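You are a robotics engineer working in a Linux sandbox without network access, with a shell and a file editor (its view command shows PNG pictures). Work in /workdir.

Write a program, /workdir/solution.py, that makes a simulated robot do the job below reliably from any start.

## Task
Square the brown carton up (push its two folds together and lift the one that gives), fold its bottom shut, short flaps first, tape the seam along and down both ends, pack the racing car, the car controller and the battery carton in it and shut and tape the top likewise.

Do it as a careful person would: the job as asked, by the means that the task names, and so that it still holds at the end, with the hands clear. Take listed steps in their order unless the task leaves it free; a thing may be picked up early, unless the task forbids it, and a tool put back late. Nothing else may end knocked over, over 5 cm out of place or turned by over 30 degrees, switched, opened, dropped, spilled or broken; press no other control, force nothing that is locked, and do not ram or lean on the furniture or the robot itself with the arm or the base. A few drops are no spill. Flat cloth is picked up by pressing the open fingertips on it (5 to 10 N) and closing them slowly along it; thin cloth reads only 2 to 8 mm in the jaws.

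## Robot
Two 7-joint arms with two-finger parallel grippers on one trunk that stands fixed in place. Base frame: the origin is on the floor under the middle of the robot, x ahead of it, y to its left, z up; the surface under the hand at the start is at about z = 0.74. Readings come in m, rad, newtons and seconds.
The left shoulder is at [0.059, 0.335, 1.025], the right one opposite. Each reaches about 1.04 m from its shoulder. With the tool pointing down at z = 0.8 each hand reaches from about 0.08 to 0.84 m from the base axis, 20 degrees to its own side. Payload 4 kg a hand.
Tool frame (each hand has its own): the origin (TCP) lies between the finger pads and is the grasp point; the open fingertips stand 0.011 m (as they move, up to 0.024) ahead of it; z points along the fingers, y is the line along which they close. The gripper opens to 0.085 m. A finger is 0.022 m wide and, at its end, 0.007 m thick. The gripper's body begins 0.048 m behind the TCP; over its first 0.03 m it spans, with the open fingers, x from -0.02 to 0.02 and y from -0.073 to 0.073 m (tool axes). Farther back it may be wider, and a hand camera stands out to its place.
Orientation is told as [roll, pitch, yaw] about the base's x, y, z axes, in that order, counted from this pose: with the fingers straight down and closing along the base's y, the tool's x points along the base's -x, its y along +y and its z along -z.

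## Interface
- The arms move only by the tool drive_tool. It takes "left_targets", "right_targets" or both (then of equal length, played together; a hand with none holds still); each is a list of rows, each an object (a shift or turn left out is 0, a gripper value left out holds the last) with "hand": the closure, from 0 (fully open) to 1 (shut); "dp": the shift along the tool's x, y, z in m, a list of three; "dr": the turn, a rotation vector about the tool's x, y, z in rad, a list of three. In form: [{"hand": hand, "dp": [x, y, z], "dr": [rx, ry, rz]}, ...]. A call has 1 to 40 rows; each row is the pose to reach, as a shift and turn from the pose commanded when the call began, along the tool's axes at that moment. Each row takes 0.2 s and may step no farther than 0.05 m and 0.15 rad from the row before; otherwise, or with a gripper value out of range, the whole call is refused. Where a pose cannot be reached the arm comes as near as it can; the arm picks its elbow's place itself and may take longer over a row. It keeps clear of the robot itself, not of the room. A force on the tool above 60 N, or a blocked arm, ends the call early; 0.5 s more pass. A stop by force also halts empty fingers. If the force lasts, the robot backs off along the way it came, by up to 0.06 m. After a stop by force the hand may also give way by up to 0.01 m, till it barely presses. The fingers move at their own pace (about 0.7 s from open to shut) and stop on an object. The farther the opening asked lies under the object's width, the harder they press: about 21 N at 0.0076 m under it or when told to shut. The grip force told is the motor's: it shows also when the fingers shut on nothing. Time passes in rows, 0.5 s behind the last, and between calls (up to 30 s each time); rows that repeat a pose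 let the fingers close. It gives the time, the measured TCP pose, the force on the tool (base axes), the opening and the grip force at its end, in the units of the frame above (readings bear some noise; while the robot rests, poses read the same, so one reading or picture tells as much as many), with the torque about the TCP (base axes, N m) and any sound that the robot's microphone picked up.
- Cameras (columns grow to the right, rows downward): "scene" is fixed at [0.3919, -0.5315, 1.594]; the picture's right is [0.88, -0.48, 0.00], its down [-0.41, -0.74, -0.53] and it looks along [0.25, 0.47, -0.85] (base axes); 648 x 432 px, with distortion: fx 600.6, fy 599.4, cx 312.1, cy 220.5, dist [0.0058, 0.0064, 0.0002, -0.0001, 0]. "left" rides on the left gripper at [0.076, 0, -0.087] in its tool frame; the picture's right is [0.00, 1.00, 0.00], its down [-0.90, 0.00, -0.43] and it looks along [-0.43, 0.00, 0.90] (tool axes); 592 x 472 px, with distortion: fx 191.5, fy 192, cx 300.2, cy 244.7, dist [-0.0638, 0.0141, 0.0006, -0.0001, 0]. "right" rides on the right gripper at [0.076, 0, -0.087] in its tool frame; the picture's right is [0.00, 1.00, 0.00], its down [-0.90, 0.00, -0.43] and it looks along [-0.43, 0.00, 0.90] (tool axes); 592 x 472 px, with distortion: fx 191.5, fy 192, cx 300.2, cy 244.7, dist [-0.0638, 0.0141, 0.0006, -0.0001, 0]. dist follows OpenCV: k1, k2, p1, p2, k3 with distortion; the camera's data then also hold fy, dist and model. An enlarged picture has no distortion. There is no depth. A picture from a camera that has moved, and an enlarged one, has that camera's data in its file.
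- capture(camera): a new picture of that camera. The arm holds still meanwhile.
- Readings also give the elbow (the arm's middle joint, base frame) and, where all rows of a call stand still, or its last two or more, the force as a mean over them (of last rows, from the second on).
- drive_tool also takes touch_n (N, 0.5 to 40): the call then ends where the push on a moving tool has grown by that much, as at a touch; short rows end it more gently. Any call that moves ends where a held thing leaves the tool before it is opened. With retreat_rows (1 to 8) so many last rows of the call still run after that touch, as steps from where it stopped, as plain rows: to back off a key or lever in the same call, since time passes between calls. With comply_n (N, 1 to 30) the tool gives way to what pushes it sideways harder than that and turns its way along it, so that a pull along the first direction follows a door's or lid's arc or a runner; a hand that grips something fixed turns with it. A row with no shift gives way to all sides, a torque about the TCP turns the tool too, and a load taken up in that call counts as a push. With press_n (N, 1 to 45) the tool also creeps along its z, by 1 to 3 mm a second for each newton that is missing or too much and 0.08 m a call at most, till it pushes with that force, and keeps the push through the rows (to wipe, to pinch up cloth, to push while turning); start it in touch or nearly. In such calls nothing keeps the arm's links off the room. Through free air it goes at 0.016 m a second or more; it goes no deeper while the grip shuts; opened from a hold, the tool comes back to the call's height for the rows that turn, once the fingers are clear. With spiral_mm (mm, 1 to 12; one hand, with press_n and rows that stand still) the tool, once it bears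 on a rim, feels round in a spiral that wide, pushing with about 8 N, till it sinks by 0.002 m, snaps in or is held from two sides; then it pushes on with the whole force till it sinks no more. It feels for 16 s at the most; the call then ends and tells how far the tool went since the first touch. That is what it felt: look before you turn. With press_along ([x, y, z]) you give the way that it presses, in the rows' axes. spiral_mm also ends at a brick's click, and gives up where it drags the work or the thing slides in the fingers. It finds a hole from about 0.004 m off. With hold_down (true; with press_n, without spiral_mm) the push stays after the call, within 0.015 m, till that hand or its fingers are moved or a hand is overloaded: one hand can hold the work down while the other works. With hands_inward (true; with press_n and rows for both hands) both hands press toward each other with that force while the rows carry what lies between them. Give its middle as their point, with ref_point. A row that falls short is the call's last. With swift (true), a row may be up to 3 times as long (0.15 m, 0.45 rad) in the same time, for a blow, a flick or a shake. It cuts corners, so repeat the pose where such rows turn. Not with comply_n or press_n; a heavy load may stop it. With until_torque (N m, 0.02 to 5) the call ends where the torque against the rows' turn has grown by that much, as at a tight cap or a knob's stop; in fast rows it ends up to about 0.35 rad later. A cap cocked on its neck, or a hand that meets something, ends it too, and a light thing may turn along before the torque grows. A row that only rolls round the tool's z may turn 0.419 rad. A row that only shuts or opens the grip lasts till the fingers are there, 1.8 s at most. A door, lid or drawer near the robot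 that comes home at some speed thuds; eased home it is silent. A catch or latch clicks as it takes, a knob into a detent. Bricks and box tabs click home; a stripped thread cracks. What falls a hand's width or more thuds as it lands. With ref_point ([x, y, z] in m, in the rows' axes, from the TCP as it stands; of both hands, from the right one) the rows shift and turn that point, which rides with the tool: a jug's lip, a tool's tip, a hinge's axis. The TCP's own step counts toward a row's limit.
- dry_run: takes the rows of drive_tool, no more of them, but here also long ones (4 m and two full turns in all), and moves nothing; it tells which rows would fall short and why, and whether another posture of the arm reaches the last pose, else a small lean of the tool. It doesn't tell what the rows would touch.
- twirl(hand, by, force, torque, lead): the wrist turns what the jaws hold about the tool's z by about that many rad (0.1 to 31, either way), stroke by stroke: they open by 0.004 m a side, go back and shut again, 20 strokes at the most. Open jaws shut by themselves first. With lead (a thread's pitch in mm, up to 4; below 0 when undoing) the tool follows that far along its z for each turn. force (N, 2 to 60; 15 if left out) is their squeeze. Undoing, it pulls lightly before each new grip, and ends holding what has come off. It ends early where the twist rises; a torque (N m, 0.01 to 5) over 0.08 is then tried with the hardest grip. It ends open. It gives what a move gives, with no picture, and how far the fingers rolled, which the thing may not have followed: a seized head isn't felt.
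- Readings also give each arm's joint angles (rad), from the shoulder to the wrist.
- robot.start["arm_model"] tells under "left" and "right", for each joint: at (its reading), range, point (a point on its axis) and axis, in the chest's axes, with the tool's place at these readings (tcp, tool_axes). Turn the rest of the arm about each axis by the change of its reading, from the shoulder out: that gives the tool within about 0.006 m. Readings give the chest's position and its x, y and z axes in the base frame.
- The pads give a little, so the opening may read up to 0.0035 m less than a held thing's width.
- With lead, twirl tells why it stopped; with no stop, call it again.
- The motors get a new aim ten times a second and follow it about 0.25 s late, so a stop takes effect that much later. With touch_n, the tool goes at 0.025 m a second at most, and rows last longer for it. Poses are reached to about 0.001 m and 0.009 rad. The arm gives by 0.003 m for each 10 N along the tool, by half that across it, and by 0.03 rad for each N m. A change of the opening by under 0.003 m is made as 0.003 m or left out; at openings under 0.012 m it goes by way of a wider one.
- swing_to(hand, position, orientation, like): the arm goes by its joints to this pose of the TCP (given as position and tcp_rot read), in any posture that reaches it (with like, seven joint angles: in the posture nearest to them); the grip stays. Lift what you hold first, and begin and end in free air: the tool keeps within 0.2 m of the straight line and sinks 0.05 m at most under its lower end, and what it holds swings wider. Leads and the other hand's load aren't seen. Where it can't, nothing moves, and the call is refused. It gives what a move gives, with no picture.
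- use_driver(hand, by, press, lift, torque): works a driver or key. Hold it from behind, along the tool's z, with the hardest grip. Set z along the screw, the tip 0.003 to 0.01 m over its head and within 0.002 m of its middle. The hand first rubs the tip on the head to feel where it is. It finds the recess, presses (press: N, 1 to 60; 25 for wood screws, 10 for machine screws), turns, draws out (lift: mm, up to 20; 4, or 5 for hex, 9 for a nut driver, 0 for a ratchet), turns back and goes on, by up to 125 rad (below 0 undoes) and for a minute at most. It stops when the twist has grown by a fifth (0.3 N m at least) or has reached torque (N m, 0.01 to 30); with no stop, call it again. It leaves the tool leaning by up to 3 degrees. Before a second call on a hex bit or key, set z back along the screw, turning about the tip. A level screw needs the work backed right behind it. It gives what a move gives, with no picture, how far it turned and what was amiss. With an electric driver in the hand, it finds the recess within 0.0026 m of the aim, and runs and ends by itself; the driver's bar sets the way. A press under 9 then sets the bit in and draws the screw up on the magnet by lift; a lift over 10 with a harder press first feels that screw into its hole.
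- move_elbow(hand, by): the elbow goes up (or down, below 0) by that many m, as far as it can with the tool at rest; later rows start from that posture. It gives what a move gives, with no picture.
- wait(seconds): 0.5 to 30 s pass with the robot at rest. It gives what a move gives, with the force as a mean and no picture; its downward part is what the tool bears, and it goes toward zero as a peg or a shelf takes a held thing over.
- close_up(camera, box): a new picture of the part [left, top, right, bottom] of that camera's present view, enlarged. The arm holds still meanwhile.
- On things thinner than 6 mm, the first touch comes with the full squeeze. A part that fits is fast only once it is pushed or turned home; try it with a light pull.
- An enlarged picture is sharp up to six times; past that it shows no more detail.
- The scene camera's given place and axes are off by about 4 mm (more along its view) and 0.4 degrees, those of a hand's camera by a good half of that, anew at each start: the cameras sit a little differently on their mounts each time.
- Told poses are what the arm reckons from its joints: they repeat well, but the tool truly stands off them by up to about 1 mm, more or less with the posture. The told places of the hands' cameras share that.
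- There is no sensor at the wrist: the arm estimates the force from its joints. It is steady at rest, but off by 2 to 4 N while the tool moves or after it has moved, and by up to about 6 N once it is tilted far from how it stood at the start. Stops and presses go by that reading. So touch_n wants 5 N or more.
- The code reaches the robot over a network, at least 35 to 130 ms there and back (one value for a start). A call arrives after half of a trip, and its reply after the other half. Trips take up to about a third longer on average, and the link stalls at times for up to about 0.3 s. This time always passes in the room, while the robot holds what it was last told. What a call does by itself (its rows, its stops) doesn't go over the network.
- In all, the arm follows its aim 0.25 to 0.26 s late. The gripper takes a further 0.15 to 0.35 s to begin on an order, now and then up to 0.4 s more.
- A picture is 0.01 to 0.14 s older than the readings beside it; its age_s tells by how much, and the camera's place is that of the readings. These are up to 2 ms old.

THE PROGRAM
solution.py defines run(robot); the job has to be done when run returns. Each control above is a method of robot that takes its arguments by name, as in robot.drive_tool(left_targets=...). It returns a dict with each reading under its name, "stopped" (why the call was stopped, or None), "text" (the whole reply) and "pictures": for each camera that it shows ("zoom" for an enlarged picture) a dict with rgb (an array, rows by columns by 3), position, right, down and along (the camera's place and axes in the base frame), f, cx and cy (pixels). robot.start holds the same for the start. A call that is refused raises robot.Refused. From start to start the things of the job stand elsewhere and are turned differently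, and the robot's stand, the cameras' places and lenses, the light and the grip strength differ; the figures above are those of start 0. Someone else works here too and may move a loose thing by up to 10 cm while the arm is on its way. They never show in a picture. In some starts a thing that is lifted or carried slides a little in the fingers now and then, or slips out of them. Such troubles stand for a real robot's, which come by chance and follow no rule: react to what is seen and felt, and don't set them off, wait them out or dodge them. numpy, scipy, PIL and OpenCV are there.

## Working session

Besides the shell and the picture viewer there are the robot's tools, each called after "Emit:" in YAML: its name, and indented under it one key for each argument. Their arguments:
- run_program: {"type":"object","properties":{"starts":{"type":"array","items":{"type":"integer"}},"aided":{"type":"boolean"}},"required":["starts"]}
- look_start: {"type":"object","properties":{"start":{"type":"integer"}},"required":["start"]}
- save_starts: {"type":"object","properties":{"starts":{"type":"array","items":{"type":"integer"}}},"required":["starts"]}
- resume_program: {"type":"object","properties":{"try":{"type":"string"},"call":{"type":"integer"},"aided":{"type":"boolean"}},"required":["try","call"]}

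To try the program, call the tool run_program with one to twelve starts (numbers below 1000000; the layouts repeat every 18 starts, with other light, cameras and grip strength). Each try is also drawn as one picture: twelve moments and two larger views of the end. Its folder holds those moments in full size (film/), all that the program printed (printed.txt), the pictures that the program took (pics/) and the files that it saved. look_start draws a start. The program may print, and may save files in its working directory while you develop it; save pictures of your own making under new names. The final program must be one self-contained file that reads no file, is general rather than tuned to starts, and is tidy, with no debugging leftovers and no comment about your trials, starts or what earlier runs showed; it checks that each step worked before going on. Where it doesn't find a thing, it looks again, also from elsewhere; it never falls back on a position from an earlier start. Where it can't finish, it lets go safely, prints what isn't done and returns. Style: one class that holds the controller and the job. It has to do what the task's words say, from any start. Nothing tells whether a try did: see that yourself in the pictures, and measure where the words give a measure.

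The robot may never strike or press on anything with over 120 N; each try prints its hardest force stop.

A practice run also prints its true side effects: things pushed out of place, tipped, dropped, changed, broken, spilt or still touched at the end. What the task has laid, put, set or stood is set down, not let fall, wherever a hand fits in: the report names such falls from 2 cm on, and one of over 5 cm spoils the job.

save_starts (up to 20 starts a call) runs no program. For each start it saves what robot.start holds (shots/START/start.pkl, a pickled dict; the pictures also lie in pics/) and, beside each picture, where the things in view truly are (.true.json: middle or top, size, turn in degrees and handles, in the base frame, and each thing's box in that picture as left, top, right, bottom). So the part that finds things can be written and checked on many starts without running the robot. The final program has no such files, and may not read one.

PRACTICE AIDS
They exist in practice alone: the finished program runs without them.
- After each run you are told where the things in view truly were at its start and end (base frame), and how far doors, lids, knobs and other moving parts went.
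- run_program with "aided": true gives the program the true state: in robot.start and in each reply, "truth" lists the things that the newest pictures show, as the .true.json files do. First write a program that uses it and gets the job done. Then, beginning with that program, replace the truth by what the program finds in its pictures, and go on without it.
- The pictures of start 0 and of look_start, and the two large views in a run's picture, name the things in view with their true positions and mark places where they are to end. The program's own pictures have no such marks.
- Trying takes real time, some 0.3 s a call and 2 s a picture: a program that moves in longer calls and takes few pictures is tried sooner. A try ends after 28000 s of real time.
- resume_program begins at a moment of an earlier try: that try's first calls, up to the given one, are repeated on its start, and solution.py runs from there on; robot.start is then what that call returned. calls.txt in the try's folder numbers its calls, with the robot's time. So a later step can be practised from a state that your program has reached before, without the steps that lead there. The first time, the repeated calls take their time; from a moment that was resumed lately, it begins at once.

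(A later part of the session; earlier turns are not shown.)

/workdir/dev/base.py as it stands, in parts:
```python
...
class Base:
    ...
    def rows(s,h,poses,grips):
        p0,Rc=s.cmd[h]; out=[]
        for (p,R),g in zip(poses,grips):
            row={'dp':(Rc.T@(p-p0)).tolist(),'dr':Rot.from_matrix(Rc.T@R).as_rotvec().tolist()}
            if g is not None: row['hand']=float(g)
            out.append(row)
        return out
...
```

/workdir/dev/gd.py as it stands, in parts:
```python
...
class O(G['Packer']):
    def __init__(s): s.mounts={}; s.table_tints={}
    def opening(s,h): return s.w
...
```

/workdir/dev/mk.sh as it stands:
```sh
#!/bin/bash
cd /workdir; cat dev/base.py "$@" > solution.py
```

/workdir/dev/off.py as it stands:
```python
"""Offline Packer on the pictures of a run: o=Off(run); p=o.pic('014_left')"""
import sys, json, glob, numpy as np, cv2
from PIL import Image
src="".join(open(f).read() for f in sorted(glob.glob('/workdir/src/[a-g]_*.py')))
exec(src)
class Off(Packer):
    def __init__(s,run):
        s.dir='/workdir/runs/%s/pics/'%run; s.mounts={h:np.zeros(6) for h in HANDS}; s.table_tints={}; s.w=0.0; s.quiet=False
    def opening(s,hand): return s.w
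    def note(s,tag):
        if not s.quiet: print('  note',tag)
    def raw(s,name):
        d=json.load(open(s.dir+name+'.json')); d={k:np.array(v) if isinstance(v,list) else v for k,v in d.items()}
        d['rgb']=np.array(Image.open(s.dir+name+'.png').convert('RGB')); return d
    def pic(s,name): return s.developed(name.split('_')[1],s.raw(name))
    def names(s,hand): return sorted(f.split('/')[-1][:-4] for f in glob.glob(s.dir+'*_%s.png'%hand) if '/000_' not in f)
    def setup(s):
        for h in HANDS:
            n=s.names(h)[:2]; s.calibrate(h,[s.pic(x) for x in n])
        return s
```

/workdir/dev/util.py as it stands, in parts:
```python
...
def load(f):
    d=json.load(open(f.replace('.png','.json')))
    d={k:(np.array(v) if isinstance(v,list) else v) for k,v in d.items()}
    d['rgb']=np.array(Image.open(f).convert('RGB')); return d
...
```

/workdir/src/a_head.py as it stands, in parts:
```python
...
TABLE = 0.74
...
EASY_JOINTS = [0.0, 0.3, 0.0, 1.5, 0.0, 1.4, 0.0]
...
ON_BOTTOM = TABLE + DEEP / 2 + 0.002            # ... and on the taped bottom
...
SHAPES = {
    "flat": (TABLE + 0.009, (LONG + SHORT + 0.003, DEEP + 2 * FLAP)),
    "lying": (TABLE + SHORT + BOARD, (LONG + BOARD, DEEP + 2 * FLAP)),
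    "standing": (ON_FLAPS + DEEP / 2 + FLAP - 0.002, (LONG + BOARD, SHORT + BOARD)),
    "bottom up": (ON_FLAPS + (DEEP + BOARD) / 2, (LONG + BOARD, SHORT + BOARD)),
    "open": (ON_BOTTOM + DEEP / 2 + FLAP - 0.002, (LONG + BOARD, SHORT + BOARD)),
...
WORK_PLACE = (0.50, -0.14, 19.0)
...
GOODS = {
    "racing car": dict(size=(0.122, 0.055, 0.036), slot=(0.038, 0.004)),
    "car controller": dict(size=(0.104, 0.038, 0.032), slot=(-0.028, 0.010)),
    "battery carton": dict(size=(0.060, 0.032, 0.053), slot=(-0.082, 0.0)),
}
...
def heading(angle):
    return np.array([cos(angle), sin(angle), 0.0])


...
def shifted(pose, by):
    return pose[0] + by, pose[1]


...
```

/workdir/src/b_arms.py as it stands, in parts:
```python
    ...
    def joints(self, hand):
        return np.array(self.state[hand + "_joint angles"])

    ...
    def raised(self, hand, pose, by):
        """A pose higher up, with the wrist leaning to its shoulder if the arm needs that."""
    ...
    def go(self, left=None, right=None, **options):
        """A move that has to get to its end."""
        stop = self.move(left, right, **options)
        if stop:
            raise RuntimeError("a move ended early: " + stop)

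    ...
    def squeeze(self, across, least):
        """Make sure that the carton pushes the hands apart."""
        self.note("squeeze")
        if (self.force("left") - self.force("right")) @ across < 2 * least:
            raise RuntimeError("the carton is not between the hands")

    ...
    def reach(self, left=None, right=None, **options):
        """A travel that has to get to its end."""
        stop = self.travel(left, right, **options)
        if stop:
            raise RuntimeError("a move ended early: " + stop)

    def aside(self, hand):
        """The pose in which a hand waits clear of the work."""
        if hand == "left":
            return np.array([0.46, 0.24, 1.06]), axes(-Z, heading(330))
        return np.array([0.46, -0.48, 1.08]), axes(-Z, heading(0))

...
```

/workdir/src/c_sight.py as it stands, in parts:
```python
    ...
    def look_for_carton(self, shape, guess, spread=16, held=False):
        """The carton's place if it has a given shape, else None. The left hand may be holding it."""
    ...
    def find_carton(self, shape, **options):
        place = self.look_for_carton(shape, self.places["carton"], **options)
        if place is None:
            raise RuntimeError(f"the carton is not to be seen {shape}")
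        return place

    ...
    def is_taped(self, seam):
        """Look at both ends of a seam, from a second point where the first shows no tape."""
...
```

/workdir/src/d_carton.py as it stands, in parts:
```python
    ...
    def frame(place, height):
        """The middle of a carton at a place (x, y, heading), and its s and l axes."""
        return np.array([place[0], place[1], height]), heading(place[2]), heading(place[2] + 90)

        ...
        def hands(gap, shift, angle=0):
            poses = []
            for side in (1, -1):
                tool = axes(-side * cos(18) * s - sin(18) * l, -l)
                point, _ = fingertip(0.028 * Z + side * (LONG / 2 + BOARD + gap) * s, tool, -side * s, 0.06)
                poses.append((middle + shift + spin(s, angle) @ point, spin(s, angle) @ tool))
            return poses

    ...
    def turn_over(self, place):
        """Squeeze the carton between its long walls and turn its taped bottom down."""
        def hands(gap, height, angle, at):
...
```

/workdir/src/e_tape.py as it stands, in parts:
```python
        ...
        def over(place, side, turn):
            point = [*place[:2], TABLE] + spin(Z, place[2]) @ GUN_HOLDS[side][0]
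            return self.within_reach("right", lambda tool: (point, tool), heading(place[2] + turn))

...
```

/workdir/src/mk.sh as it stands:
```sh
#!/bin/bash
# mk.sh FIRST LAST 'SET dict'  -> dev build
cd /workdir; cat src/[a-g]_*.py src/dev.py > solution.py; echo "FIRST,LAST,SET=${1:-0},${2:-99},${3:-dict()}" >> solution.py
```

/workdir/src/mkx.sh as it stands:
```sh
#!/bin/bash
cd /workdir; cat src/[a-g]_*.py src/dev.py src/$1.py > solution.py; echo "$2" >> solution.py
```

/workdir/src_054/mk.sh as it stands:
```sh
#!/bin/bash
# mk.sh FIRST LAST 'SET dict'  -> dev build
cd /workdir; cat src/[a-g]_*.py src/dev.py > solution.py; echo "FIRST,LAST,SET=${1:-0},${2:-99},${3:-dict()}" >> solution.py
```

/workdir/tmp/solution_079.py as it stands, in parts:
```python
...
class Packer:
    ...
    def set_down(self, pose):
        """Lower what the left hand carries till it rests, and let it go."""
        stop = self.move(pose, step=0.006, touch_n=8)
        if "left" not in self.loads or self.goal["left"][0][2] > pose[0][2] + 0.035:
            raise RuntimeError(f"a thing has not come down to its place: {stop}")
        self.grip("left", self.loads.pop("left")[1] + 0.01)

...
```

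```bash
cd /workdir; for r in runs/079_* runs/075_*; do echo -n "$r: "; awk '{ if ($4=="swing_to") printf "[%s t=%s dur=%.1f] ", $1,$2,$2-p; p=$2 }' $r/calls.txt; echo; done; cat dev/mv.py; cat dev/rs.py
```

```text
runs/079_start36: [189 t=440.0 dur=17.4] 
runs/079_start37: [195 t=441.5 dur=11.4] 
runs/079_start38: [175 t=410.8 dur=13.3] 
runs/079_start39: [87 t=209.5 dur=13.1] [178 t=419.8 dur=4.8] 
runs/079_start40: [210 t=458.0 dur=15.2] 
runs/079_start41: [195 t=466.2 dur=11.4] 
runs/079_start42: 
runs/079_start43: [198 t=453.2 dur=13.2] 
runs/079_start44: [225 t=481.2 dur=15.3] 
runs/079_start45: [183 t=425.9 dur=14.9] 
runs/079_start46: [182 t=424.9 dur=12.7] 
runs/079_start47: [190 t=422.6 dur=13.9] 
runs/075_start19: 
runs/075_start20: 
runs/075_start21: 
runs/075_start22: 
runs/075_start23: [122 t=264.2 dur=6.5] 
runs/075_start24: 
runs/075_start25: 
runs/075_start27: 
runs/075_start29: 
runs/075_start31: 
runs/075_start32: 
runs/075_start33: 
import sys,pickle,glob,numpy as np
np.set_printoptions(precision=1,suppress=True,linewidth=200)
d=glob.glob('/workdir/runs/%s*'%sys.argv[1])[0]; M=pickle.load(open(d+'/moves.pkl','rb')); t0,t1=float(sys.argv[2]),float(sys.argv[3]); what=sys.argv[4] if len(sys.argv)>4 else 'F'
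for m in M:
    if t0<=m['t']<=t1:
        o='%.1f %s:%s'%(m['t'],*(m['where'][0] if m['where'] else ('',''))); 
        for h in ('left','right'):
            if 'F' in what: o+=' %s%s w%.0f'%(h[0].upper(),m['F'][h],m['w'][h]*1e3)
            if 'p' in what: o+=' p'+np.array2string(m['pose'][h][0]*1e3,precision=0)
            if 'e' in what: o+=' e'+np.array2string((m['pose'][h][0]-m['rows'][-1][h][0])*1e3,precision=0)
            if 'q' in what: o+=' q'+np.array2string(m['q'][h],precision=2)
        print(o,(m['stop'] or '')[:50],' '.join(l[7:] for l in m['text'].split('\n') if l.startswith('heard')))
# rs.py RUN T FIRST LAST ['extra SET items'] [xN 'extra line'] : dev build that resumes RUN at time T; prints the call number
import sys,pickle,glob,re,subprocess,numpy as np
d='/workdir/runs/'+sys.argv[1]; T=float(sys.argv[2]); L=pickle.load(open(d+'/log.pkl','rb'))
calls=[(int(l.split()[0]),float(l.split()[1])) for l in open(d+'/calls.txt') if l[0].isdigit()]
call=[c for c in calls if c[1]<=T+0.06][-1]
def lit(x):
    if isinstance(x,dict): return '{'+','.join('%r:%s'%(k,lit(v)) for k,v in x.items())+'}'
    if isinstance(x,np.ndarray): return 'np.array(%s)'%np.round(x.astype(float),5).tolist()
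    if isinstance(x,(tuple,list)): return '('+''.join(lit(v)+',' for v in x)+')'
    return repr(round(float(x),4)) if isinstance(x,(float,np.floating)) else repr(x)
fix=lambda p: p if p is None or len(p)<4 or not isinstance(p[3],(bool,np.bool_)) else (*p[:3],'hub' if p[3] else 'plate')
last={c:[e for e in L if e['cam']==c][-1] for c in('left','right')}
nxt=next((e for e in L if e['t']>T),L[-1]); places=dict(nxt['places']); places['tape gun']=fix(places.get('tape gun'))
home=next((fix(e['places']['tape gun']) for e in L if e['tag']=='inhand' and e['t']<=T),None)
parked=sorted([n for n in places if n not in('carton','tape gun') and places[n] and abs(places[n][0]-.375)<1e-6],key=lambda n:-places[n][1]) if int(sys.argv[3])==0 else None
if parked is None:
    P=next(e for e in L if 'carton' in e['places'])['places']; parked=sorted([n for n in P if n not in('carton','tape gun')],key=lambda n:-P[n][1])
S='dict(mounts=%s,table_tints=%s,places=%s,gun_home=%s,parked=%r,%s)'%(lit({c:last[c]['mount'] for c in last}),lit({c:last[c]['tint'] for c in last}),lit(places),lit(home),parked,sys.argv[5] if len(sys.argv)>5 else '')
if len(sys.argv)>6: subprocess.run(['/workdir/src/mkx.sh',sys.argv[6],'FIRST,LAST,SET=%s,%s,%s\n%s'%(sys.argv[3],sys.argv[4],S,sys.argv[7] if len(sys.argv)>7 else '')])
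else: subprocess.run(['/workdir/src/mk.sh',sys.argv[3],sys.argv[4],S])
print('call',call,lit(places),parked)
```

```bash
cd /workdir; python3 - <<'E'
import pickle,glob,numpy as np
np.set_printoptions(precision=2,suppress=True,linewidth=200)
for d in ['075_start19','075_start20','075_start24']:
    M=pickle.load(open('runs/%s/moves.pkl'%d,'rb'))
    idx=[i for i,m in enumerate(M) if m['where'] and m['where'][0][0]=='turn_over']
    print(d)
    for m in M[idx[0]-1:idx[-1]+4]:
        print('%.0f %-18s'%(m['t'],'%s:%s'%m['where'][0]),m['q']['left'],m['q']['right'])
E
```

```text
075_start19
354 look_for_carton:773 [-0.45  0.39 -0.98  1.51  0.33  1.42 -0.02] [-0.08  0.48 -0.63  0.97  0.28  1.76  1.5 ]
360 turn_over:963      [-0.65  0.64 -1.08  2.34 -2.08  0.45 -0.09] [-0.45  1.05 -0.15  0.87 -0.74  2.   -0.92]
367 turn_over:964      [-0.2   0.92 -0.65  2.33 -2.4   0.76  0.4 ] [-0.4   1.13 -0.14  1.11 -0.7   1.73 -0.71]
369 turn_over:965      [-0.12  0.92 -0.67  2.26 -2.48  0.72  0.39] [-0.38  1.09 -0.14  1.22 -0.72  1.65 -0.69]
370 turn_over:967      [-0.22  0.76 -0.82  2.24 -2.44  0.55  0.22] [-0.38  0.98 -0.15  1.21 -0.74  1.73 -0.79]
378 turn_over:969      [ 0.55  0.59  0.31  2.25 -2.06  1.11  2.73] [-0.72  1.15 -0.92  1.25 -0.24  1.45  1.97]
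379 turn_over:970      [ 0.58  1.    0.34  2.24 -2.25  1.4   3.  ] [-0.69  1.36 -0.84  1.24 -0.15  1.33  2.11]
381 turn_over:971      [ 0.66  1.09  0.45  2.22 -2.29  1.52  2.96] [-0.69  1.4  -0.83  1.23 -0.13  1.32  2.13]
382 turn_over:972      [ 0.68  1.12  0.52  2.24 -2.26  1.61  2.95] [-0.68  1.41 -0.83  1.19 -0.13  1.38  2.13]
383 turn_over:972      [ 0.64  1.13  0.54  2.28 -2.21  1.66  2.99] [-0.69  1.42 -0.82  1.12 -0.12  1.44  2.14]
386 turn_over:973      [ 0.65  0.48  0.84  2.38 -1.71  1.43  2.65] [-0.71  1.2  -0.9   0.85 -0.23  1.84  1.92]
390 retire:394         [ 1.06  0.42  1.26  1.55 -0.4   1.46  0.74] [-0.57  0.3  -0.29  1.41  0.08  1.45  0.28]
394 look_for_carton:773 [ 1.06  0.42  1.26  1.55 -0.4   1.46  0.74] [-0.12  0.5  -0.74  0.97  0.34  1.78  1.41]
395 look_for_carton:773 [ 1.06  0.42  1.26  1.55 -0.4   1.46  0.74] [-0.11  0.5  -0.74  0.96  0.34  1.78  1.4 ]
075_start20
375 look_for_carton:773 [-0.39  0.35 -0.85  1.51  0.26  1.4   0.05] [-0.11  0.51 -0.73  0.96  0.34  1.78  1.42]
381 turn_over:963      [-0.63  0.6  -0.98  2.3  -1.84  0.51 -0.29] [-0.48  1.02 -0.2   0.94 -0.72  1.94 -0.93]
387 turn_over:964      [-0.21  0.91 -0.63  2.29 -2.28  0.73  0.3 ] [-0.45  1.12 -0.21  1.17 -0.67  1.67 -0.73]
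389 turn_over:965      [-0.14  0.92 -0.65  2.23 -2.35  0.69  0.3 ] [-0.42  1.08 -0.22  1.26 -0.69  1.59 -0.72]
390 turn_over:967      [-0.24  0.75 -0.78  2.21 -2.27  0.53  0.09] [-0.43  0.97 -0.23  1.25 -0.71  1.66 -0.81]
397 turn_over:969      [ 0.53  0.59  0.29  2.24 -2.04  1.11  2.73] [-0.74  1.19 -1.    1.25 -0.17  1.45  1.92]
399 turn_over:970      [ 0.56  1.    0.33  2.23 -2.23  1.39  3.  ] [-0.71  1.4  -0.92  1.23 -0.07  1.34  2.06]
400 turn_over:971      [ 0.65  1.08  0.44  2.22 -2.27  1.51  2.96] [-0.71  1.43 -0.9   1.22 -0.06  1.32  2.08]
402 turn_over:972      [ 0.66  1.11  0.51  2.25 -2.25  1.61  2.96] [-0.7   1.44 -0.9   1.17 -0.05  1.38  2.08]
403 turn_over:972      [ 0.63  1.13  0.53  2.28 -2.21  1.65  3.  ] [-0.71  1.45 -0.9   1.12 -0.05  1.43  2.09]
405 turn_over:973      [ 0.64  0.47  0.82  2.38 -1.71  1.42  2.64] [-0.73  1.22 -0.98  0.86 -0.17  1.83  1.89]
409 retire:394         [ 1.06  0.4   1.23  1.56 -0.38  1.45  0.72] [-0.62  0.3  -0.37  1.41  0.1   1.45  0.27]
412 look_for_carton:773 [ 1.06  0.4   1.23  1.56 -0.38  1.45  0.72] [-0.15  0.52 -0.81  0.97  0.38  1.78  1.4 ]
413 look_for_carton:773 [ 1.06  0.4   1.23  1.56 -0.38  1.45  0.72] [-0.14  0.52 -0.81  0.97  0.37  1.78  1.38]
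075_start24
352 look_for_carton:773 [-0.37  0.35 -0.82  1.51  0.25  1.4   0.06] [ 0.04  0.44 -0.39  0.99  0.16  1.74  1.53]
358 turn_over:963      [-0.63  0.61 -0.98  2.3  -1.81  0.52 -0.31] [-0.45  1.   -0.09  0.98 -0.78  1.96 -0.87]
364 turn_over:964      [-0.21  0.91 -0.62  2.29 -2.25  0.73  0.28] [-0.39  1.1  -0.08  1.2  -0.75  1.7  -0.67]
367 turn_over:965      [-0.14  0.92 -0.63  2.23 -2.31  0.71  0.27] [-0.37  1.06 -0.09  1.29 -0.77  1.62 -0.65]
369 turn_over:967      [-0.23  0.75 -0.78  2.22 -2.27  0.55  0.1 ] [-0.37  0.94 -0.1   1.3  -0.79  1.69 -0.74]
376 turn_over:969      [ 0.54  0.59  0.29  2.24 -2.03  1.11  2.73] [-0.7   1.13 -0.86  1.26 -0.29  1.45  2.01]
378 turn_over:970      [ 0.56  1.    0.32  2.22 -2.23  1.39  3.  ] [-0.67  1.34 -0.79  1.25 -0.2   1.33  2.15]
379 turn_over:971      [ 0.64  1.08  0.44  2.21 -2.25  1.51  2.96] [-0.67  1.37 -0.79  1.24 -0.2   1.32  2.17]
380 turn_over:972      [ 0.67  1.11  0.51  2.24 -2.26  1.59  2.96] [-0.66  1.39 -0.78  1.19 -0.18  1.38  2.17]
381 turn_over:972      [ 0.63  1.12  0.53  2.28 -2.22  1.64  3.  ] [-0.67  1.4  -0.77  1.12 -0.17  1.44  2.17]
383 turn_over:973      [ 0.64  0.47  0.83  2.38 -1.71  1.41  2.64] [-0.7   1.18 -0.84  0.86 -0.27  1.84  1.95]
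387 retire:394         [ 1.05  0.4   1.23  1.56 -0.38  1.45  0.71] [-0.53  0.29 -0.23  1.42  0.07  1.44  0.29]
391 look_for_carton:773 [ 1.05  0.4   1.22  1.56 -0.38  1.45  0.71] [-0.09  0.48 -0.67  0.97  0.3   1.77  1.44]
392 look_for_carton:773 [ 1.05  0.4   1.22  1.56 -0.38  1.45  0.71] [-0.07  0.51 -0.68  0.94  0.32  1.78  1.5 ]
```

```bash
cd /workdir; python3 - <<'E'
import pickle,glob,numpy as np
np.set_printoptions(precision=2,suppress=True,linewidth=200)
import collections
C=collections.Counter()
for d in sorted(glob.glob('runs/06[0-9]*/moves.pkl')+glob.glob('runs/07*/moves.pkl')):
    try: M=pickle.load(open(d,'rb'))
    except: continue
    for i,m in enumerate(M):
        if m['where'] and m['where'][0][0]=='retire':
            for h in ('left','right'):
                q=m['q'][h]
                if abs(q[0])>0.9:
                    prev=M[i-1]['where'][0][0] if M[i-1]['where'] else ''
                    C[h,prev,round(q[0],1),round(q[1],1),round(q[2],1)]+=1
for k,v in sorted(C.items()): print(k[0],k[1],np.array(k[2:]),v)
E
```

```text
left drag_by_flap [1.  0.4 1.1] 1
left goods_inside [0.9 0.3 1. ] 2
left goods_inside [1.  0.3 1. ] 1
left goods_inside [1.  0.3 1.1] 5
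left goods_inside [1.  0.4 1.1] 7
left goods_inside [1.  0.4 1.2] 8
left goods_inside [1.1 0.4 1.2] 3
left goods_inside [1.1 0.4 1.3] 5
left let_go [0.9 0.3 1. ] 4
left let_go [0.9 0.6 0.6] 1
left let_go [1.  0.3 1. ] 8
left let_go [1.  0.3 1.1] 2
left let_go [1.  0.4 1.1] 3
left let_go [1.  0.4 1.2] 1
left let_go [1.1 0.4 1.2] 2
left let_go [1.1 0.4 1.3] 4
left let_go [1.3 0.9 0.4] 1
left let_go [1.3 0.9 0.5] 1
left look_for_carton [0.9 0.3 1. ] 1
left look_for_carton [1.  0.3 1. ] 1
left look_for_carton [1.  0.3 1.1] 1
left look_for_carton [1.  0.4 1.1] 2
left look_for_carton [1.  0.4 1.2] 3
left look_for_carton [1.1 0.4 1.2] 3
left look_for_carton [1.1 0.4 1.3] 5
left pack [0.9 0.3 1. ] 7
left pack [1.  0.3 1. ] 2
left pack [1.  0.3 1.1] 7
left pack [1.  0.4 1.1] 13
left pack [1.  0.4 1.2] 8
left pack [1.1 0.4 1.3] 1
left pack [1.1 0.5 1.4] 1
left tape [0.9 0.3 1. ] 1
left tape [1.  0.4 1.1] 2
left turn_over [1.  0.4 1.2] 3
left turn_over [1.1 0.4 1.2] 3
left turn_over [1.1 0.4 1.3] 8
left turn_over [1.1 0.5 1.5] 1
left withdraw [0.9 0.3 1. ] 3
left withdraw [1.  0.3 1. ] 8
left withdraw [1.  0.4 1.1] 2
left withdraw [1.1 0.4 1.3] 2
right drag_by_flap [ 2.1 -0.4  2.2] 1
right let_go [-1.1  0.8 -1.7] 3
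right let_go [-1.   0.4 -0.9] 1
right let_go [ 1.9 -0.5  1.8] 1
right park [ 2.4 -0.3  2.2] 1
right withdraw [-1.3  0.9 -1.1] 1
right withdraw [-1.   0.7 -0.4] 5
right withdraw [-1.   0.7 -0.3] 1
right withdraw [-1.   0.8 -0.5] 1
```

```bash
cd /workdir; cat > solution.py <<'E'
import numpy as np
def run(robot):
    s=robot.start
    def show(tag,s): print(tag,'t%.1f'%s['t'],np.round(s['left_joint angles'],2),s['left_elbow'],s['left_position'],np.round(s['right_joint angles'],2),s.get('stopped'),flush=True)
    show('start',s)
    for by in (0.1,0.1):
        try:
            s=robot.move_elbow(hand='left',by=by); show('elbow',s); print(s['text'][:200])
        except robot.Refused as e: print('refused',e)
    for k in range(2):
        s=robot.drive_tool(left_targets=[dict(dp=[0,0.03*min(i,8-i),0]) for i in range(1,9)]); show('wiggle',s)
    for k in range(3):
        try:
            s=robot.swing_to(hand='left',position=s['left_position'],orientation=s['left_tcp_rot'],like=[0.0, 0.3, 0.0, 1.5, 0.0, 1.4, 0.0]); show('swing',s); print(s['text'][:200])
        except robot.Refused as e: print('refused',e)
E
```

```text
(no output)
```

Emit:
resume_program:
  try: "079_start44"
  call: 221
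  aided: true

```text
start 44: the program ran to its end; ended at 485 s after 7 calls; force stops 0; side effects: none; picture: runs/080_start44/film.png
truly, at the start (base frame, m): racing car middle [0.407, 0.065, 0.758], turned 96.0 degrees; brown carton inside top [0.599, -0.01, 0.828], turned -119.0 degrees; car controller middle [0.515, 0.179, 0.756], turned -117.0 degrees; battery carton middle [0.787, 0.203, 0.766], turned -27.0 degrees; brown carton back bottom flap middle [0.474, -0.135, 0.752], turned to 0.0 degrees (shut 90.0, open 0.0); brown carton right bottom flap middle [0.461, -0.168, 0.745], turned to -0.0 degrees (shut 90.0, open 0.0); brown carton back wall middle [0.557, -0.18, 0.752], turned to 178.0 degrees (shut 90.0, open 0.0); brown carton right wall middle [0.54, -0.211, 0.745], turned to 2.0 degrees (shut 90.0, open 0.0); spoiler middle [0.615, 0.355, 0.771], turned -90.0 degrees; lamp bar middle [0.57, 0.428, 0.76], turned -90.0 degrees; brown carton back top flap middle [0.639, -0.225, 0.752], turned to 0.0 degrees (shut 90.0, open 0.0); brown carton right top flap middle [0.619, -0.254, 0.745], turned to -0.0 degrees (shut 90.0, open 0.0); brown carton front bottom flap middle [0.556, 0.014, 0.742], turned to 0.0 degrees (shut 90.0, open 0.0); aerial tube middle [0.65, 0.485, 0.818], turned -90.0 degrees; bumper middle [0.57, 0.492, 0.762], turned -90.0 degrees; brown carton left bottom flap middle [0.576, 0.043, 0.749], turned to 0.0 degrees (shut 90.0, open 0.0)
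truly, at the end (base frame, m): brown carton middle [0.471, -0.057, 0.792], turned 19.0 degrees; racing car middle [0.371, 0.49, 0.758], turned 180.0 degrees; brown carton inside top [0.499, -0.139, 0.748], turned 19.0 degrees; car controller middle [0.377, 0.4, 0.756], turned -180.0 degrees; battery carton middle [0.375, 0.311, 0.766], turned -180.0 degrees; red tape gun middle [0.539, -0.477, 0.769], turned -13.0 degrees; brown carton back top flap middle [0.524, -0.222, 0.886], turned to 1.3 degrees (shut 90.0, open 0.0); spoiler middle [0.615, 0.355, 0.771], turned -90.0 degrees; brown carton front top flap middle [0.471, -0.057, 0.886], turned to -0.2 degrees (shut 90.0, open 0.0); brown carton left top flap middle [0.382, -0.179, 0.882], turned to 0.0 degrees (shut 90.0, open 0.0); lamp bar middle [0.57, 0.428, 0.76], turned -90.0 degrees; brown carton back wall middle [0.524, -0.223, 0.792], turned to 89.0 degrees (shut 90.0, open 0.0); bumper middle [0.57, 0.492, 0.762], turned -90.0 degrees; brown carton right top flap middle [0.613, -0.101, 0.882], turned to 0.0 degrees (shut 90.0, open 0.0); brown carton left wall middle [0.382, -0.179, 0.792], turned to 91.0 degrees (shut 90.0, open 0.0); bumper middle [0.57, 0.542, 0.762], turned -90.0 degrees
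truly, parts that move: brown carton back bottom flap turns from 90 (shut) to 0 (open) degrees: 0 at the start, -1.4 to 90.3 on the way, 90.2 at the end; brown carton right bottom flap turns from 90 (shut) to 0 (open) degrees: -0 at the start, -0 to 91.3 on the way, 89.9 at the end; brown carton back wall turns from 90 (shut) to 0 (open) degrees: 178 at the start, 45.7 to 178 on the way, 89 at the end; brown carton right wall turns from 90 (shut) to 0 (open) degrees: 2 at the start, 2 to 134.3 on the way, 91 at the end; brown carton back top flap turns from 90 (shut) to 0 (open) degrees: 0 at the start, -1.3 to 2.7 on the way, 1.3 at the end; brown carton right top flap turns from 90 (shut) to 0 (open) degrees: -0 at the start, -0 to -0 on the way, 0 at the end; brown carton front bottom flap turns from 90 (shut) to 0 (open) degrees: 0 at the start, -1.5 to 90.3 on the way, 90.2 at the end; brown carton left bottom flap turns from 90 (shut) to 0 (open) degrees: 0 at the start, 0 to 91.3 on the way, 89.9 at the end
start t462.3 [ 0.48  0.25  0.35  1.54  3.05 -1.37 -2.75] [0.1551, 0.2858, 1.4318] [0.4597, 0.2393, 1.0598] [-0.55  0.3  -0.27  1.41  0.08  1.45  0.28] None
elbow t463.1 [ 0.48  0.25  0.34  1.54  3.06 -1.37 -2.75] [0.156, 0.2859, 1.4323] [0.4598, 0.2393, 1.0597] [-0.56  0.29 -0.27  1.41  0.08  1.44  0.29] None
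t: 463.1
left_position: [0.4598, 0.2393, 1.0597]
left_tcp_rot: [0.002, 0.0, 2.616]
left_wrist_force: [-0.8, -1.4, 0.7]
left_moment: [0.29, -0.16, -0.06]
left_grip_width: 0.0605
left_grip_force: 0.0
le
elbow t464.0 [ 0.48  0.25  0.34  1.54  3.06 -1.37 -2.75] [0.156, 0.2859, 1.4323] [0.4598, 0.2393, 1.0598] [-0.56  0.3  -0.27  1.41  0.08  1.44  0.29] None
t: 464.0
left_position: [0.4598, 0.2393, 1.0598]
left_tcp_rot: [0.002, 0.0, 2.616]
left_wrist_force: [-0.8, -1.4, 0.7]
left_moment: [0.32, -0.15, -0.06]
left_grip_width: 0.0605
left_grip_force: 0.0
le
wiggle t466.3 [ 0.85  0.3   0.86  1.55  2.91 -1.4  -2.59] [0.1509, 0.238, 1.425] [0.4598, 0.24, 1.0597] [-0.56  0.3  -0.27  1.41  0.08  1.44  0.29] None
wiggle t468.5 [ 1.1   0.46  1.35  1.56  2.69 -1.49 -2.35] [0.1568, 0.163, 1.399] [0.4599, 0.2396, 1.06] [-0.56  0.29 -0.27  1.41  0.08  1.44  0.29] None
swing t483.6 [ 0.1   0.25 -0.16  1.52  0.04  1.37  0.26] [0.165, 0.3249, 1.4322] [0.4597, 0.2395, 1.06] [-0.56  0.3  -0.27  1.41  0.08  1.44  0.29] None
t: 483.6
left_position: [0.4597, 0.2395, 1.06]
left_tcp_rot: [-0.002, -0.003, 2.622]
left_wrist_force: [-0.5, -0.5, 0.7]
left_moment: [0.23, -0.13, -0.15]
left_grip_width: 0.0605
left_grip_force: 0.0

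swing t484.4 [ 0.06  0.26 -0.22  1.52  0.06  1.37  0.24] [0.166, 0.3298, 1.432] [0.4598, 0.2399, 1.0601] [-0.56  0.3  -0.27  1.41  0.08  1.44  0.29] None
t: 484.4
left_position: [0.4598, 0.2399, 1.0601]
left_tcp_rot: [-0.002, -0.003, 2.622]
left_wrist_force: [0.0, -0.2, 0.7]
left_moment: [0.04, -0.09, -0.01]
left_grip_width: 0.0605
left_grip_force: 0.0
swing t485.1 [ 0.06  0.26 -0.22  1.52  0.06  1.37  0.24] [0.166, 0.3298, 1.432] [0.4597, 0.2398, 1.0601] [-0.56  0.3  -0.27  1.41  0.08  1.44  0.29] None
t: 485.1
left_position: [0.4597, 0.2398, 1.0601]
left_tcp_rot: [-0.002, -0.003, 2.622]
left_wrist_force: [0.0, -0.1, 0.7]
left_moment: [0.01, -0.09, -0.02]
left_grip_width: 0.0605
left_grip_force: 0.0
```

```bash
cd /workdir; src/mk.sh >/dev/null; diff runs/075_start19/solution.py solution.py | grep -v "^[0-9-]" | cut -c1-170 | grep -v -i "gun\|edge" | head -120
```

```text
>     "plate": ((-0.040, -0.0175, 0.026), HANDLE_WIDTH),
>     "hub": ((-0.058, -0.0175, 0.026), HANDLE_WIDTH),
> }
<         """Take hands aside, and unwind an arm whose shoulder is turning over."""
>         """Take hands aside, and unwind an arm whose shoulder or wrist is turning over."""
<             if abs(self.joints(hand)[0]) > 1.1:
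>             if abs(self.joints(hand)[0]) > 1.1 or self.joints(hand)[5] < 0:
>         """The same from its handle alone: a red bar with the tape roll or the pale plate at one end."""
<                 end = np.r_[middle, 0] - max(sides) / 2 * heading(turn)
<                 tints, seen = self.plan(picture, (*roll[:2], turn), TABLE + 0.04, (0.05, 0.085), 0.003)
<                 red, yellow, _ = tints[seen].T
<                 area = 0.003 ** 2 * (np.sum(red > 0.15) + np.sum(red + yellow < -0.3) / 2)
<                 found.append((area, (*(end - spin(Z, turn) @ HANDLE_END)[:2], turn, True)))
<         area, place = max(found, default=(0, None))
<         self.slit = sorted(round(f[0] * 1e4, 1) for f in found)
<         return place if area > 0.0035 else None
>                 origin = np.r_[middle, 0] - spin(Z, turn) @ (HANDLE_END + max(sides) / 2 * X)
>                 tints, seen = self.plan(picture, (*roll[:2], turn), TABLE + 0.06, (0.05, 0.085), 0.003)
>                 red, yellow, _ = np.moveaxis(tints * seen[..., None], 2, 0)
>                 share = np.mean(red > 0.15) + np.mean(red + yellow < -0.3) / 2
>                 rim = ((red > 0.2) & (yellow > 0.3)).mean(axis=0)
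>                 band = np.convolve(rim, np.ones(15) / 15, "same")
>                 self.slit = round(share, 2), round(band.max(), 2), band.argmax() - len(band) // 2
>         share, place = max(found, default=(0, None))
>         return place if share > 0.2 else None
>         self.retire(*HANDS)
<         def over(place, toppled, turn):
<             point = [*place[:2], TABLE] + spin(Z, place[2]) @ grip
>         def over(place, side, turn):
<             turn = 180 * place[3]
<             turn += 180 * (self.route("right", self.raised("right", over(place, place[3], turn), 0.25))[0] > 0.3)
>             side = place[3]
>             turn = 180 * (side != "plate")
>             turn += 180 * (self.route("right", self.raised("right", over(place, side, turn), 0.25))[0] > 0.3)
<         rise = 0.17 if max(place[1], pose[0][1]) < -0.42 else 0.37
>         rise = 0.17 if max(place[1], pose[0][1]) < -0.42 else 0.35
<         if self.opening("right") > HANDLE_WIDTH + 0.006:
<         for count in range(5):
>         for _ in range(5):
<             if in_the_open and not place[3]:
<             if in_the_open and count % 2:
<         self.grip("right", 0.055)
<         self.lift("right", 0.15)
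>         self.grip("right", self.opening("right") + 0.033)
>         back = shifted(self.goal["right"], -0.07 * self.goal["right"][1][:, 2])
>         self.go(right=[back, shifted(back, 0.09 * Z)], step=0.025)
<         above = shifted(self.taken_at, 0.21 * Z)
<         self.lift("left", above[0][2] - self.goal["left"][0][2])
>         above = self.raised("left", self.taken_at, 0.21)
>         self.go(self.raised("left", self.goal["left"], above[0][2] - self.goal["left"][0][2]))
<         After a miss the fingers try another spot on it, since a neighbour may be in their way.
>         The hand leans along a far thing, or else sideways. After a miss the fingers try another
>         spot on it, since a neighbour may be in their way.
<             for lean, crosswise, flip in product((0, 10, -10, 18, -18, -26, -34, -42), sides, (0, 180)):
<                 pose, width = self.grasp(place, crosswise, flip, lean, 0 if crosswise else offset * cos(flip))
<                 above = shifted(pose, 0.2 * Z)
<                 if width > 0.07 or np.linalg.norm(self.wrist("left", above)) > REACH + 0.02:
>             for tilted, lean, crosswise, flip in product((0, 1), (0, 10, -10, 18, -18, -26, -34), sides, (0, 180)):
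>                 level, width = self.grasp(place, crosswise, flip, lean, 0 if crosswise else offset * cos(flip))
>                 pose = shifted(self.raised("left", level, 0.075), -0.07 * Z) if tilted else level
>                 if width > 0.07 or np.linalg.norm(self.wrist("left", shifted(pose, 0.07 * Z))) > REACH + 0.02:
<                 cost, _, joints = self.route("left", above)
<                 for end in (self.carried(pose, place, (*spot, to)) for to in (0, 180) if cost < 0.3):
>                 cost, _, joints = self.route("left", self.raised("left", pose, 0.2))
>                 for end in (self.carried(level, place, (*spot, to)) for to in (0, 180) if cost < 0.3):
>         self.retire(*HANDS)
<     def fold(self, height, before, after):
<         place = self.find_carton(before)
<         for _ in range(4):
>     def bring_carton(self, height, shape):
>         for _ in range(5):
>             place = self.find_carton(shape)
<                 break
>                 return
<             place = self.find_carton(before)
<         else:
<             raise RuntimeError("the carton does not come to the work place")
<         self.fold_flaps(place, height)
>         raise RuntimeError("the carton does not come to the work place")
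> 
>     def fold(self, height, before, after):
>         if not self.flaps_bent:
>             self.bring_carton(height, before)
>         self.flaps_bent = True
>         self.fold_flaps(self.places["carton"], height)
>         self.retire("right")
>         self.flaps_bent = False
```

```bash
cd /workdir; python3 - <<'E'
import pickle,glob,numpy as np
np.set_printoptions(precision=2,suppress=True,linewidth=200)
for d in sorted(glob.glob('runs/06[5]*/moves.pkl')+glob.glob('runs/075*/moves.pkl')):
    M=pickle.load(open(d,'rb'))
    idx=[i for i,m in enumerate(M) if m['where'] and m['where'][0][0]=='turn_over']
    if idx: print(d[5:17],M[idx[0]-1]['q']['left'],M[idx[0]]['q']['left'],M[idx[-1]+1]['q']['left'])
E
for s in 36 37 38 42; do awk '{ if ($4=="swing_to") print NR }' runs/079_start$s/calls.txt; done; sed -n 170,190p runs/079_start36/calls.txt | awk '{printf "%s:%.1f:%s ", $1,$2-p,substr($4,1,3); p=$2}'
```

```text
065_start0/m [-0.27  0.31 -0.67  1.51  0.19  1.38  0.11] [-0.45  0.48 -0.74  2.33 -1.86  0.68 -0.33] [ 1.09  0.44  1.32  1.56 -0.43  1.47  0.77]
065_start1/m [-0.46  0.39 -0.99  1.5   0.33  1.42 -0.02] [-0.63  0.59 -1.05  2.38 -2.14  0.5  -0.05] [ 1.07  0.41  1.26  1.56 -0.4   1.46  0.73]
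065_start11/ [-0.47  0.4  -1.    1.51  0.34  1.42 -0.02] [-0.73  1.23 -1.7   2.35 -0.96 -0.49 -1.06] [ 0.48  0.25  0.34  1.54  3.06 -1.37 -2.75]
065_start12/ [ 0.15  0.25 -0.09  1.53  0.02  1.36  0.28] [ 0.06  0.35 -0.11  2.42 -1.95  0.95 -0.37] [ 1.13  0.53  1.47  1.55 -0.52  1.53  0.87]
065_start17/ [-0.33  0.33 -0.77  1.51  0.23  1.39  0.07] [-0.53  0.54 -0.88  2.33 -1.93  0.59 -0.26] [ 1.04  0.4   1.2   1.55 -0.37  1.45  0.71]
065_start5/m [-0.38  0.36 -0.85  1.5   0.27  1.41  0.04] [-0.63  0.61 -1.01  2.32 -1.92  0.5  -0.22] [ 1.06  0.41  1.25  1.55 -0.39  1.46  0.73]
065_start9/m [-0.36  0.35 -0.82  1.51  0.26  1.4   0.05] [-0.55  0.51 -0.89  2.38 -2.04  0.61 -0.18] [ 1.09  0.44  1.31  1.56 -0.43  1.47  0.77]
075_start19/ [-0.45  0.39 -0.98  1.51  0.33  1.42 -0.02] [-0.65  0.64 -1.08  2.34 -2.08  0.45 -0.09] [ 1.06  0.42  1.26  1.55 -0.4   1.46  0.74]
075_start20/ [-0.39  0.35 -0.85  1.51  0.26  1.4   0.05] [-0.63  0.6  -0.98  2.3  -1.84  0.51 -0.29] [ 1.06  0.4   1.23  1.56 -0.38  1.45  0.72]
075_start22/ [-0.36  0.34 -0.81  1.51  0.25  1.39  0.06] [-0.58  0.56 -0.92  2.33 -1.9   0.56 -0.26] [ 1.07  0.42  1.26  1.55 -0.4   1.46  0.73]
075_start24/ [-0.37  0.35 -0.82  1.51  0.25  1.4   0.06] [-0.63  0.61 -0.98  2.3  -1.81  0.52 -0.31] [ 1.05  0.4   1.23  1.56 -0.38  1.45  0.71]
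075_start25/ [-0.36  0.35 -0.82  1.5   0.26  1.4   0.05] [-0.6   0.58 -0.96  2.33 -1.91  0.53 -0.24] [ 1.08  0.44  1.3   1.55 -0.42  1.47  0.76]
075_start29/ [-0.33  0.33 -0.77  1.51  0.23  1.39  0.08] [-0.56  0.56 -0.89  2.31 -1.86  0.58 -0.3 ] [ 1.08  0.42  1.28  1.56 -0.41  1.46  0.74]
075_start31/ [-0.34  0.34 -0.79  1.51  0.24  1.4   0.07] [-0.56  0.55 -0.9   2.33 -1.91  0.58 -0.26] [ 1.08  0.43  1.28  1.56 -0.41  1.47  0.74]
075_start32/ [-0.03  0.27 -0.33  1.52  0.09  1.38  0.21] [-0.21  0.41 -0.4   2.33 -1.81  0.85 -0.4 ] [ 1.03  0.39  1.18  1.56 -0.36  1.44  0.69]
075_start33/ [-0.28  0.32 -0.69  1.51  0.2   1.38  0.1 ] [-0.48  0.5  -0.8   2.34 -1.92  0.64 -0.28] [ 1.03  0.38  1.17  1.55 -0.36  1.44  0.68]
189
195
175
170:370.6:dri 171:0.1:cap 172:4.5:dri 173:0.0:cap 174:4.2:dri 175:0.1:cap 176:6.4:dri 177:0.0:cap 178:6.7:dri 179:6.5:dri 180:2.6:dri 181:1.4:dri 182:6.8:dri 183:1.8:dri 184:1.4:dri 185:1.3:dri 186:1.2:dri 187:2.5:dri 188:4.5:dri 189:17.4:swi 190:3.6:dri 
```

```bash
cd /workdir; python3 dev/mv.py 075_start19 366 384 F; python3 dev/mv.py 075_start31 380 470 F | grep turn_over; cat dev/sub.py; grep -n "taken_at" src/*.py dev/*.py
```

```text
366.6 turn_over:964 L[0.5 1.  1.2] w60 R[-2.   0.6  2.1] w59  
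369.0 turn_over:965 L[-8.8 22.9  3. ] w62 R[  8.  -21.2   2.5] w62  
370.4 turn_over:967 L[-8.3 23.  -3.9] w62 R[  5.  -22.7   1.4] w62  
377.7 turn_over:969 L[-7.6 18.7 -1.1] w63 R[  5.2 -18.1  -0.7] w62  
379.4 turn_over:970 L[-6.2 20.3 -0.1] w62 R[  5.  -18.5   3. ] w62  
380.8 turn_over:971 L[-7.2 20.5  6.3] w62 R[  4.3 -19.4   4. ] w62  
382.0 turn_over:972 L[ 0.6 -1.  -0.5] w64 R[-3.3  1.7  2.6] w60 stopped in row 4 (right hand): the held thing left 
383.4 turn_over:972 L[ 0.1 -2.   0.7] w60 R[-3.1  2.4  2.8] w60  
462.1 turn_over:963 L[-1.1  1.6 -0.5] w60 R[ 0.  -3.4  0.8] w60  
467.9 turn_over:964 L[-0.5  1.8  1.2] w60 R[-0.1 -2.3  1.6] w60  
def sub(p,*pairs):
    p='/workdir/src/'+p+'.py'; t=open(p).read()
    for a,b in pairs:
        assert t.count(a)==1,(p,a,t.count(a)); t=t.replace(a,b)
    open(p,'w').write(t)
src/a_head.py:173:        self.taken_at = None                                     # the pose in which a hand last took a thing
src/c_sight.py:108:        self.loads[hand], self.taken_at, self.misses = (name, self.opening(hand)), pose, 0
src/f_goods.py:33:        above = self.raised("left", self.taken_at, 0.21)
src/f_goods.py:36:        self.go(shifted(self.taken_at, 0.03 * Z))
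src/f_goods.py:37:        self.set_down(self.taken_at)
```

```bash
cd /workdir; python3 - <<'E'
import sys; sys.path.insert(0,'dev'); from sub import sub
sub('a_head',
('''# Goods: length, width and height, and their place (s, l) in the carton''','''# Goods: length, width and height, how well their outline has to fit, and their place (s, l) in the carton'''),
('size=(0.122, 0.055, 0.036), slot','size=(0.122, 0.055, 0.036), fit=0.005, slot'),
('size=(0.104, 0.038, 0.032), slot','size=(0.104, 0.038, 0.032), fit=0.0035, slot'),
('size=(0.060, 0.032, 0.053), slot','size=(0.060, 0.032, 0.053), fit=0.003, slot'),
('''        self.taken_at = None                                     # the pose in which a hand last took a thing
''','''        self.leeway = 0.0                                        # on the fit of outlines, once a search has failed
        self.trail = []                                          # the left hand's poses since it took a thing
'''),
('''        self.tape_laid = False ''','''        self.turn_begun = False
        self.tape_laid = False '''))
sub('c_look',('return place if misfit < 0.003 else None','return place if misfit < GOODS[name]["fit"] + self.leeway else None'),
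('if misfit < 0.0045 else self.see_toppled_gun','if misfit < 0.0045 + self.leeway else self.see_toppled_gun'))
sub('c_sight',('''        raise RuntimeError(f"the {name} is not to be seen")''','''        self.leeway = 0.002
        raise RuntimeError(f"the {name} is not to be seen")'''),
('self.loads[hand], self.taken_at, self.misses = (name, self.opening(hand)), pose, 0','self.loads[hand], self.trail, self.misses = (name, self.opening(hand)), [pose], 0'))
sub('b_arms',('''            ways = rows[done:]
        self.goal = dict(self.aim)
''','''            ways = rows[done:]
        self.goal = dict(self.aim)
        self.trail.append(self.goal["left"])
'''),
('''        """Take hands aside, and unwind an arm whose shoulder or wrist is turning over."""
        self.reach(**{hand: self.aside(hand) for hand in hands})
        for hand in hands:
            if abs(self.joints(hand)[0]) > 1.1 or self.joints(hand)[5] < 0:
                self.state = self.robot.swing_to(hand=hand, position=self.state[hand + "_position"],
                                                 orientation=self.state[hand + "_tcp_rot"], like=EASY_JOINTS)
                self.aim[hand] = self.goal[hand] = self.pose(hand)
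''','''        """Take hands aside and bring their arms back to an easy posture."""
        self.reach(**{hand: self.aside(hand) for hand in hands})
        for hand in hands:
            if abs(self.joints(hand)[0]) > 1.5 or self.joints(hand)[5] < 0:
                self.unwind(hand)
            elif abs(self.joints(hand)[0]) > 0.9:
                self.raise_elbow(hand)

    def raise_elbow(self, hand):
        self.state = self.robot.move_elbow(hand=hand, by=0.1)

    def unwind(self, hand):
        """Swing back an arm whose shoulder or wrist has turned over, to a higher point if need be."""
        for rise in (0, 0.03, 0.06, 0.09):
            try:
                self.state = self.robot.swing_to(hand=hand, position=(self.pose(hand)[0] + rise * Z).tolist(),
                                                 orientation=self.state[hand + "_tcp_rot"], like=EASY_JOINTS)
            except self.robot.Refused:
                continue
            self.aim[hand] = self.goal[hand] = self.pose(hand)
            return
'''))
sub('f_goods',('''        """Carry what the left hand holds back to where it was taken from."""
        above = self.raised("left", self.taken_at, 0.21)
        self.go(self.raised("left", self.goal["left"], above[0][2] - self.goal["left"][0][2]))
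        self.reach(above)
        self.go(shifted(self.taken_at, 0.03 * Z))
        self.set_down(self.taken_at)
''','''        """Carry what the left hand holds back the way it came."""
        start, *way = self.trail
        for pose in way[::-1]:
            self.reach(pose)
        self.go(shifted(start, 0.02 * Z), step=0.02)
        self.set_down(start)
'''))
sub('d_carton',('''        place, high = np.array(place), TABLE + 0.205
''','''        place, high = np.array(place), TABLE + 0.205
        self.raise_elbow("left")    # or the wrist comes straight in line with the forearm
'''),
('''        self.go(*map(list, zip(*ways)))
        self.go(*hands(-0.012, ON_BOTTOM + 0.02''','''        self.go(*map(list, zip(*ways)))
        self.squeeze(heading(WORK_PLACE[2] + 90), 5)
        self.go(*hands(-0.012, ON_BOTTOM + 0.02'''))
sub('g_job',('''        place = self.look_for_carton("bottom up", self.places["carton"])
        if place:
            self.turn_over(place)
''','''        """Bottom up and open, the carton has the same outline: only the tape tells which it is."""
        place = self.find_carton("bottom up")
        if not self.turn_begun or self.is_taped(self.frame(place, SHAPES["bottom up"][0])):
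            self.turn_begun = True
            self.turn_over(place)
'''))
E
sed -i 's/def __init__(s): s.mounts={}; s.table_tints={}/def __init__(s): s.mounts={}; s.table_tints={}; s.leeway=0/' dev/gd.py; sed -i "s/s.w=0.0; s.quiet=False/s.w=0.0; s.quiet=False; s.leeway=0/" dev/off.py
grep -n "def turn" -A 12 src/g_job.py; cat src/mk.sh
```

```text
80:    def turn(self):
81-        """Bottom up and open, the carton has the same outline: only the tape tells which it is."""
82-        place = self.find_carton("bottom up")
83-        if not self.turn_begun or self.is_taped(self.frame(place, SHAPES["bottom up"][0])):
84-            self.turn_begun = True
85-            self.turn_over(place)
86-            self.places["carton"] = WORK_PLACE
87-        self.retire(*HANDS)
88-        self.find_carton("open")
89-
90-    def fill(self):
91-        """Pack the goods one by one till all of them show in the carton."""
92-        for _ in range(len(GOODS) + 2):
#!/bin/bash
# mk.sh FIRST LAST 'SET dict'  -> dev build
cd /workdir; cat src/[a-g]_*.py src/dev.py > solution.py; echo "FIRST,LAST,SET=${1:-0},${2:-99},${3:-dict()}" >> solution.py
```

```bash
cd /workdir; cat runs/06[5-9]*/dev.txt runs/07*/dev.txt | grep -E "^t[0-9]+ see #[0-9]+ gun" | grep -o "mis [0-9.]*" | awk '{print $2}' | sort -n | tr '\n' ' '; python3 - <<'E'
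import sys; sys.path.insert(0,'dev'); from sub import sub
sub('c_look',('if misfit < 0.0045 + self.leeway else self.see_toppled_gun','if misfit < 0.0045 else self.see_toppled_gun'))
sub('a_head',('# on the fit of outlines, once a search has failed','# on the fit of the goods, once a search has failed'))
E
src/mk.sh
```

```text
0.4 0.5 0.5 0.5 0.5 0.5 0.5 0.5 0.5 0.5 0.6 0.6 0.6 0.6 0.6 0.6 0.6 0.6 0.6 0.6 0.6 0.6 0.6 0.6 0.6 0.7 0.7 0.7 0.7 0.7 0.7 0.7 0.8 0.8 0.8 0.9 0.9 0.9 0.9 1.0 1.0 1.0 1.0 1.0 1.0 1.0 1.0 1.0 1.1 1.1 1.1 1.1 1.1 1.1 1.3 2.1 2.1 2.1 2.1 2.2 2.4 2.5 2.7 2.8 3.0 3.0 3.0 3.1 3.1 3.2 3.3 3.7 3.7 3.7 3.8 3.8 3.9 4.1 4.1 4.2 4.2 4.2 4.2 4.4 4.8 4.8 4.9 5.0 5.1 8.4 10.0 12.2 12.4 1000.0 1000.0 1000.0 1000.0 1000.0 1000.0 1000.0 1000.0 1000.0 1000.0 1000.0 1000.0 1000.0 1000.0 1000.0 1000.0 1000.0 1000.0 1000.0 1000.0 1000.0 1000.0 1000.0 1000.0 1000.0 1000.0 1000.0 1000.0 1000.0 1000.0 1000.0 1000.0 1000.0 1000.0 1000.0 1000.0 1000.0 1000.0 1000.0 1000.0 1000.0 1000.0 1000.0 1000.0 1000.0 1000.0 1000.0 1000.0 
```

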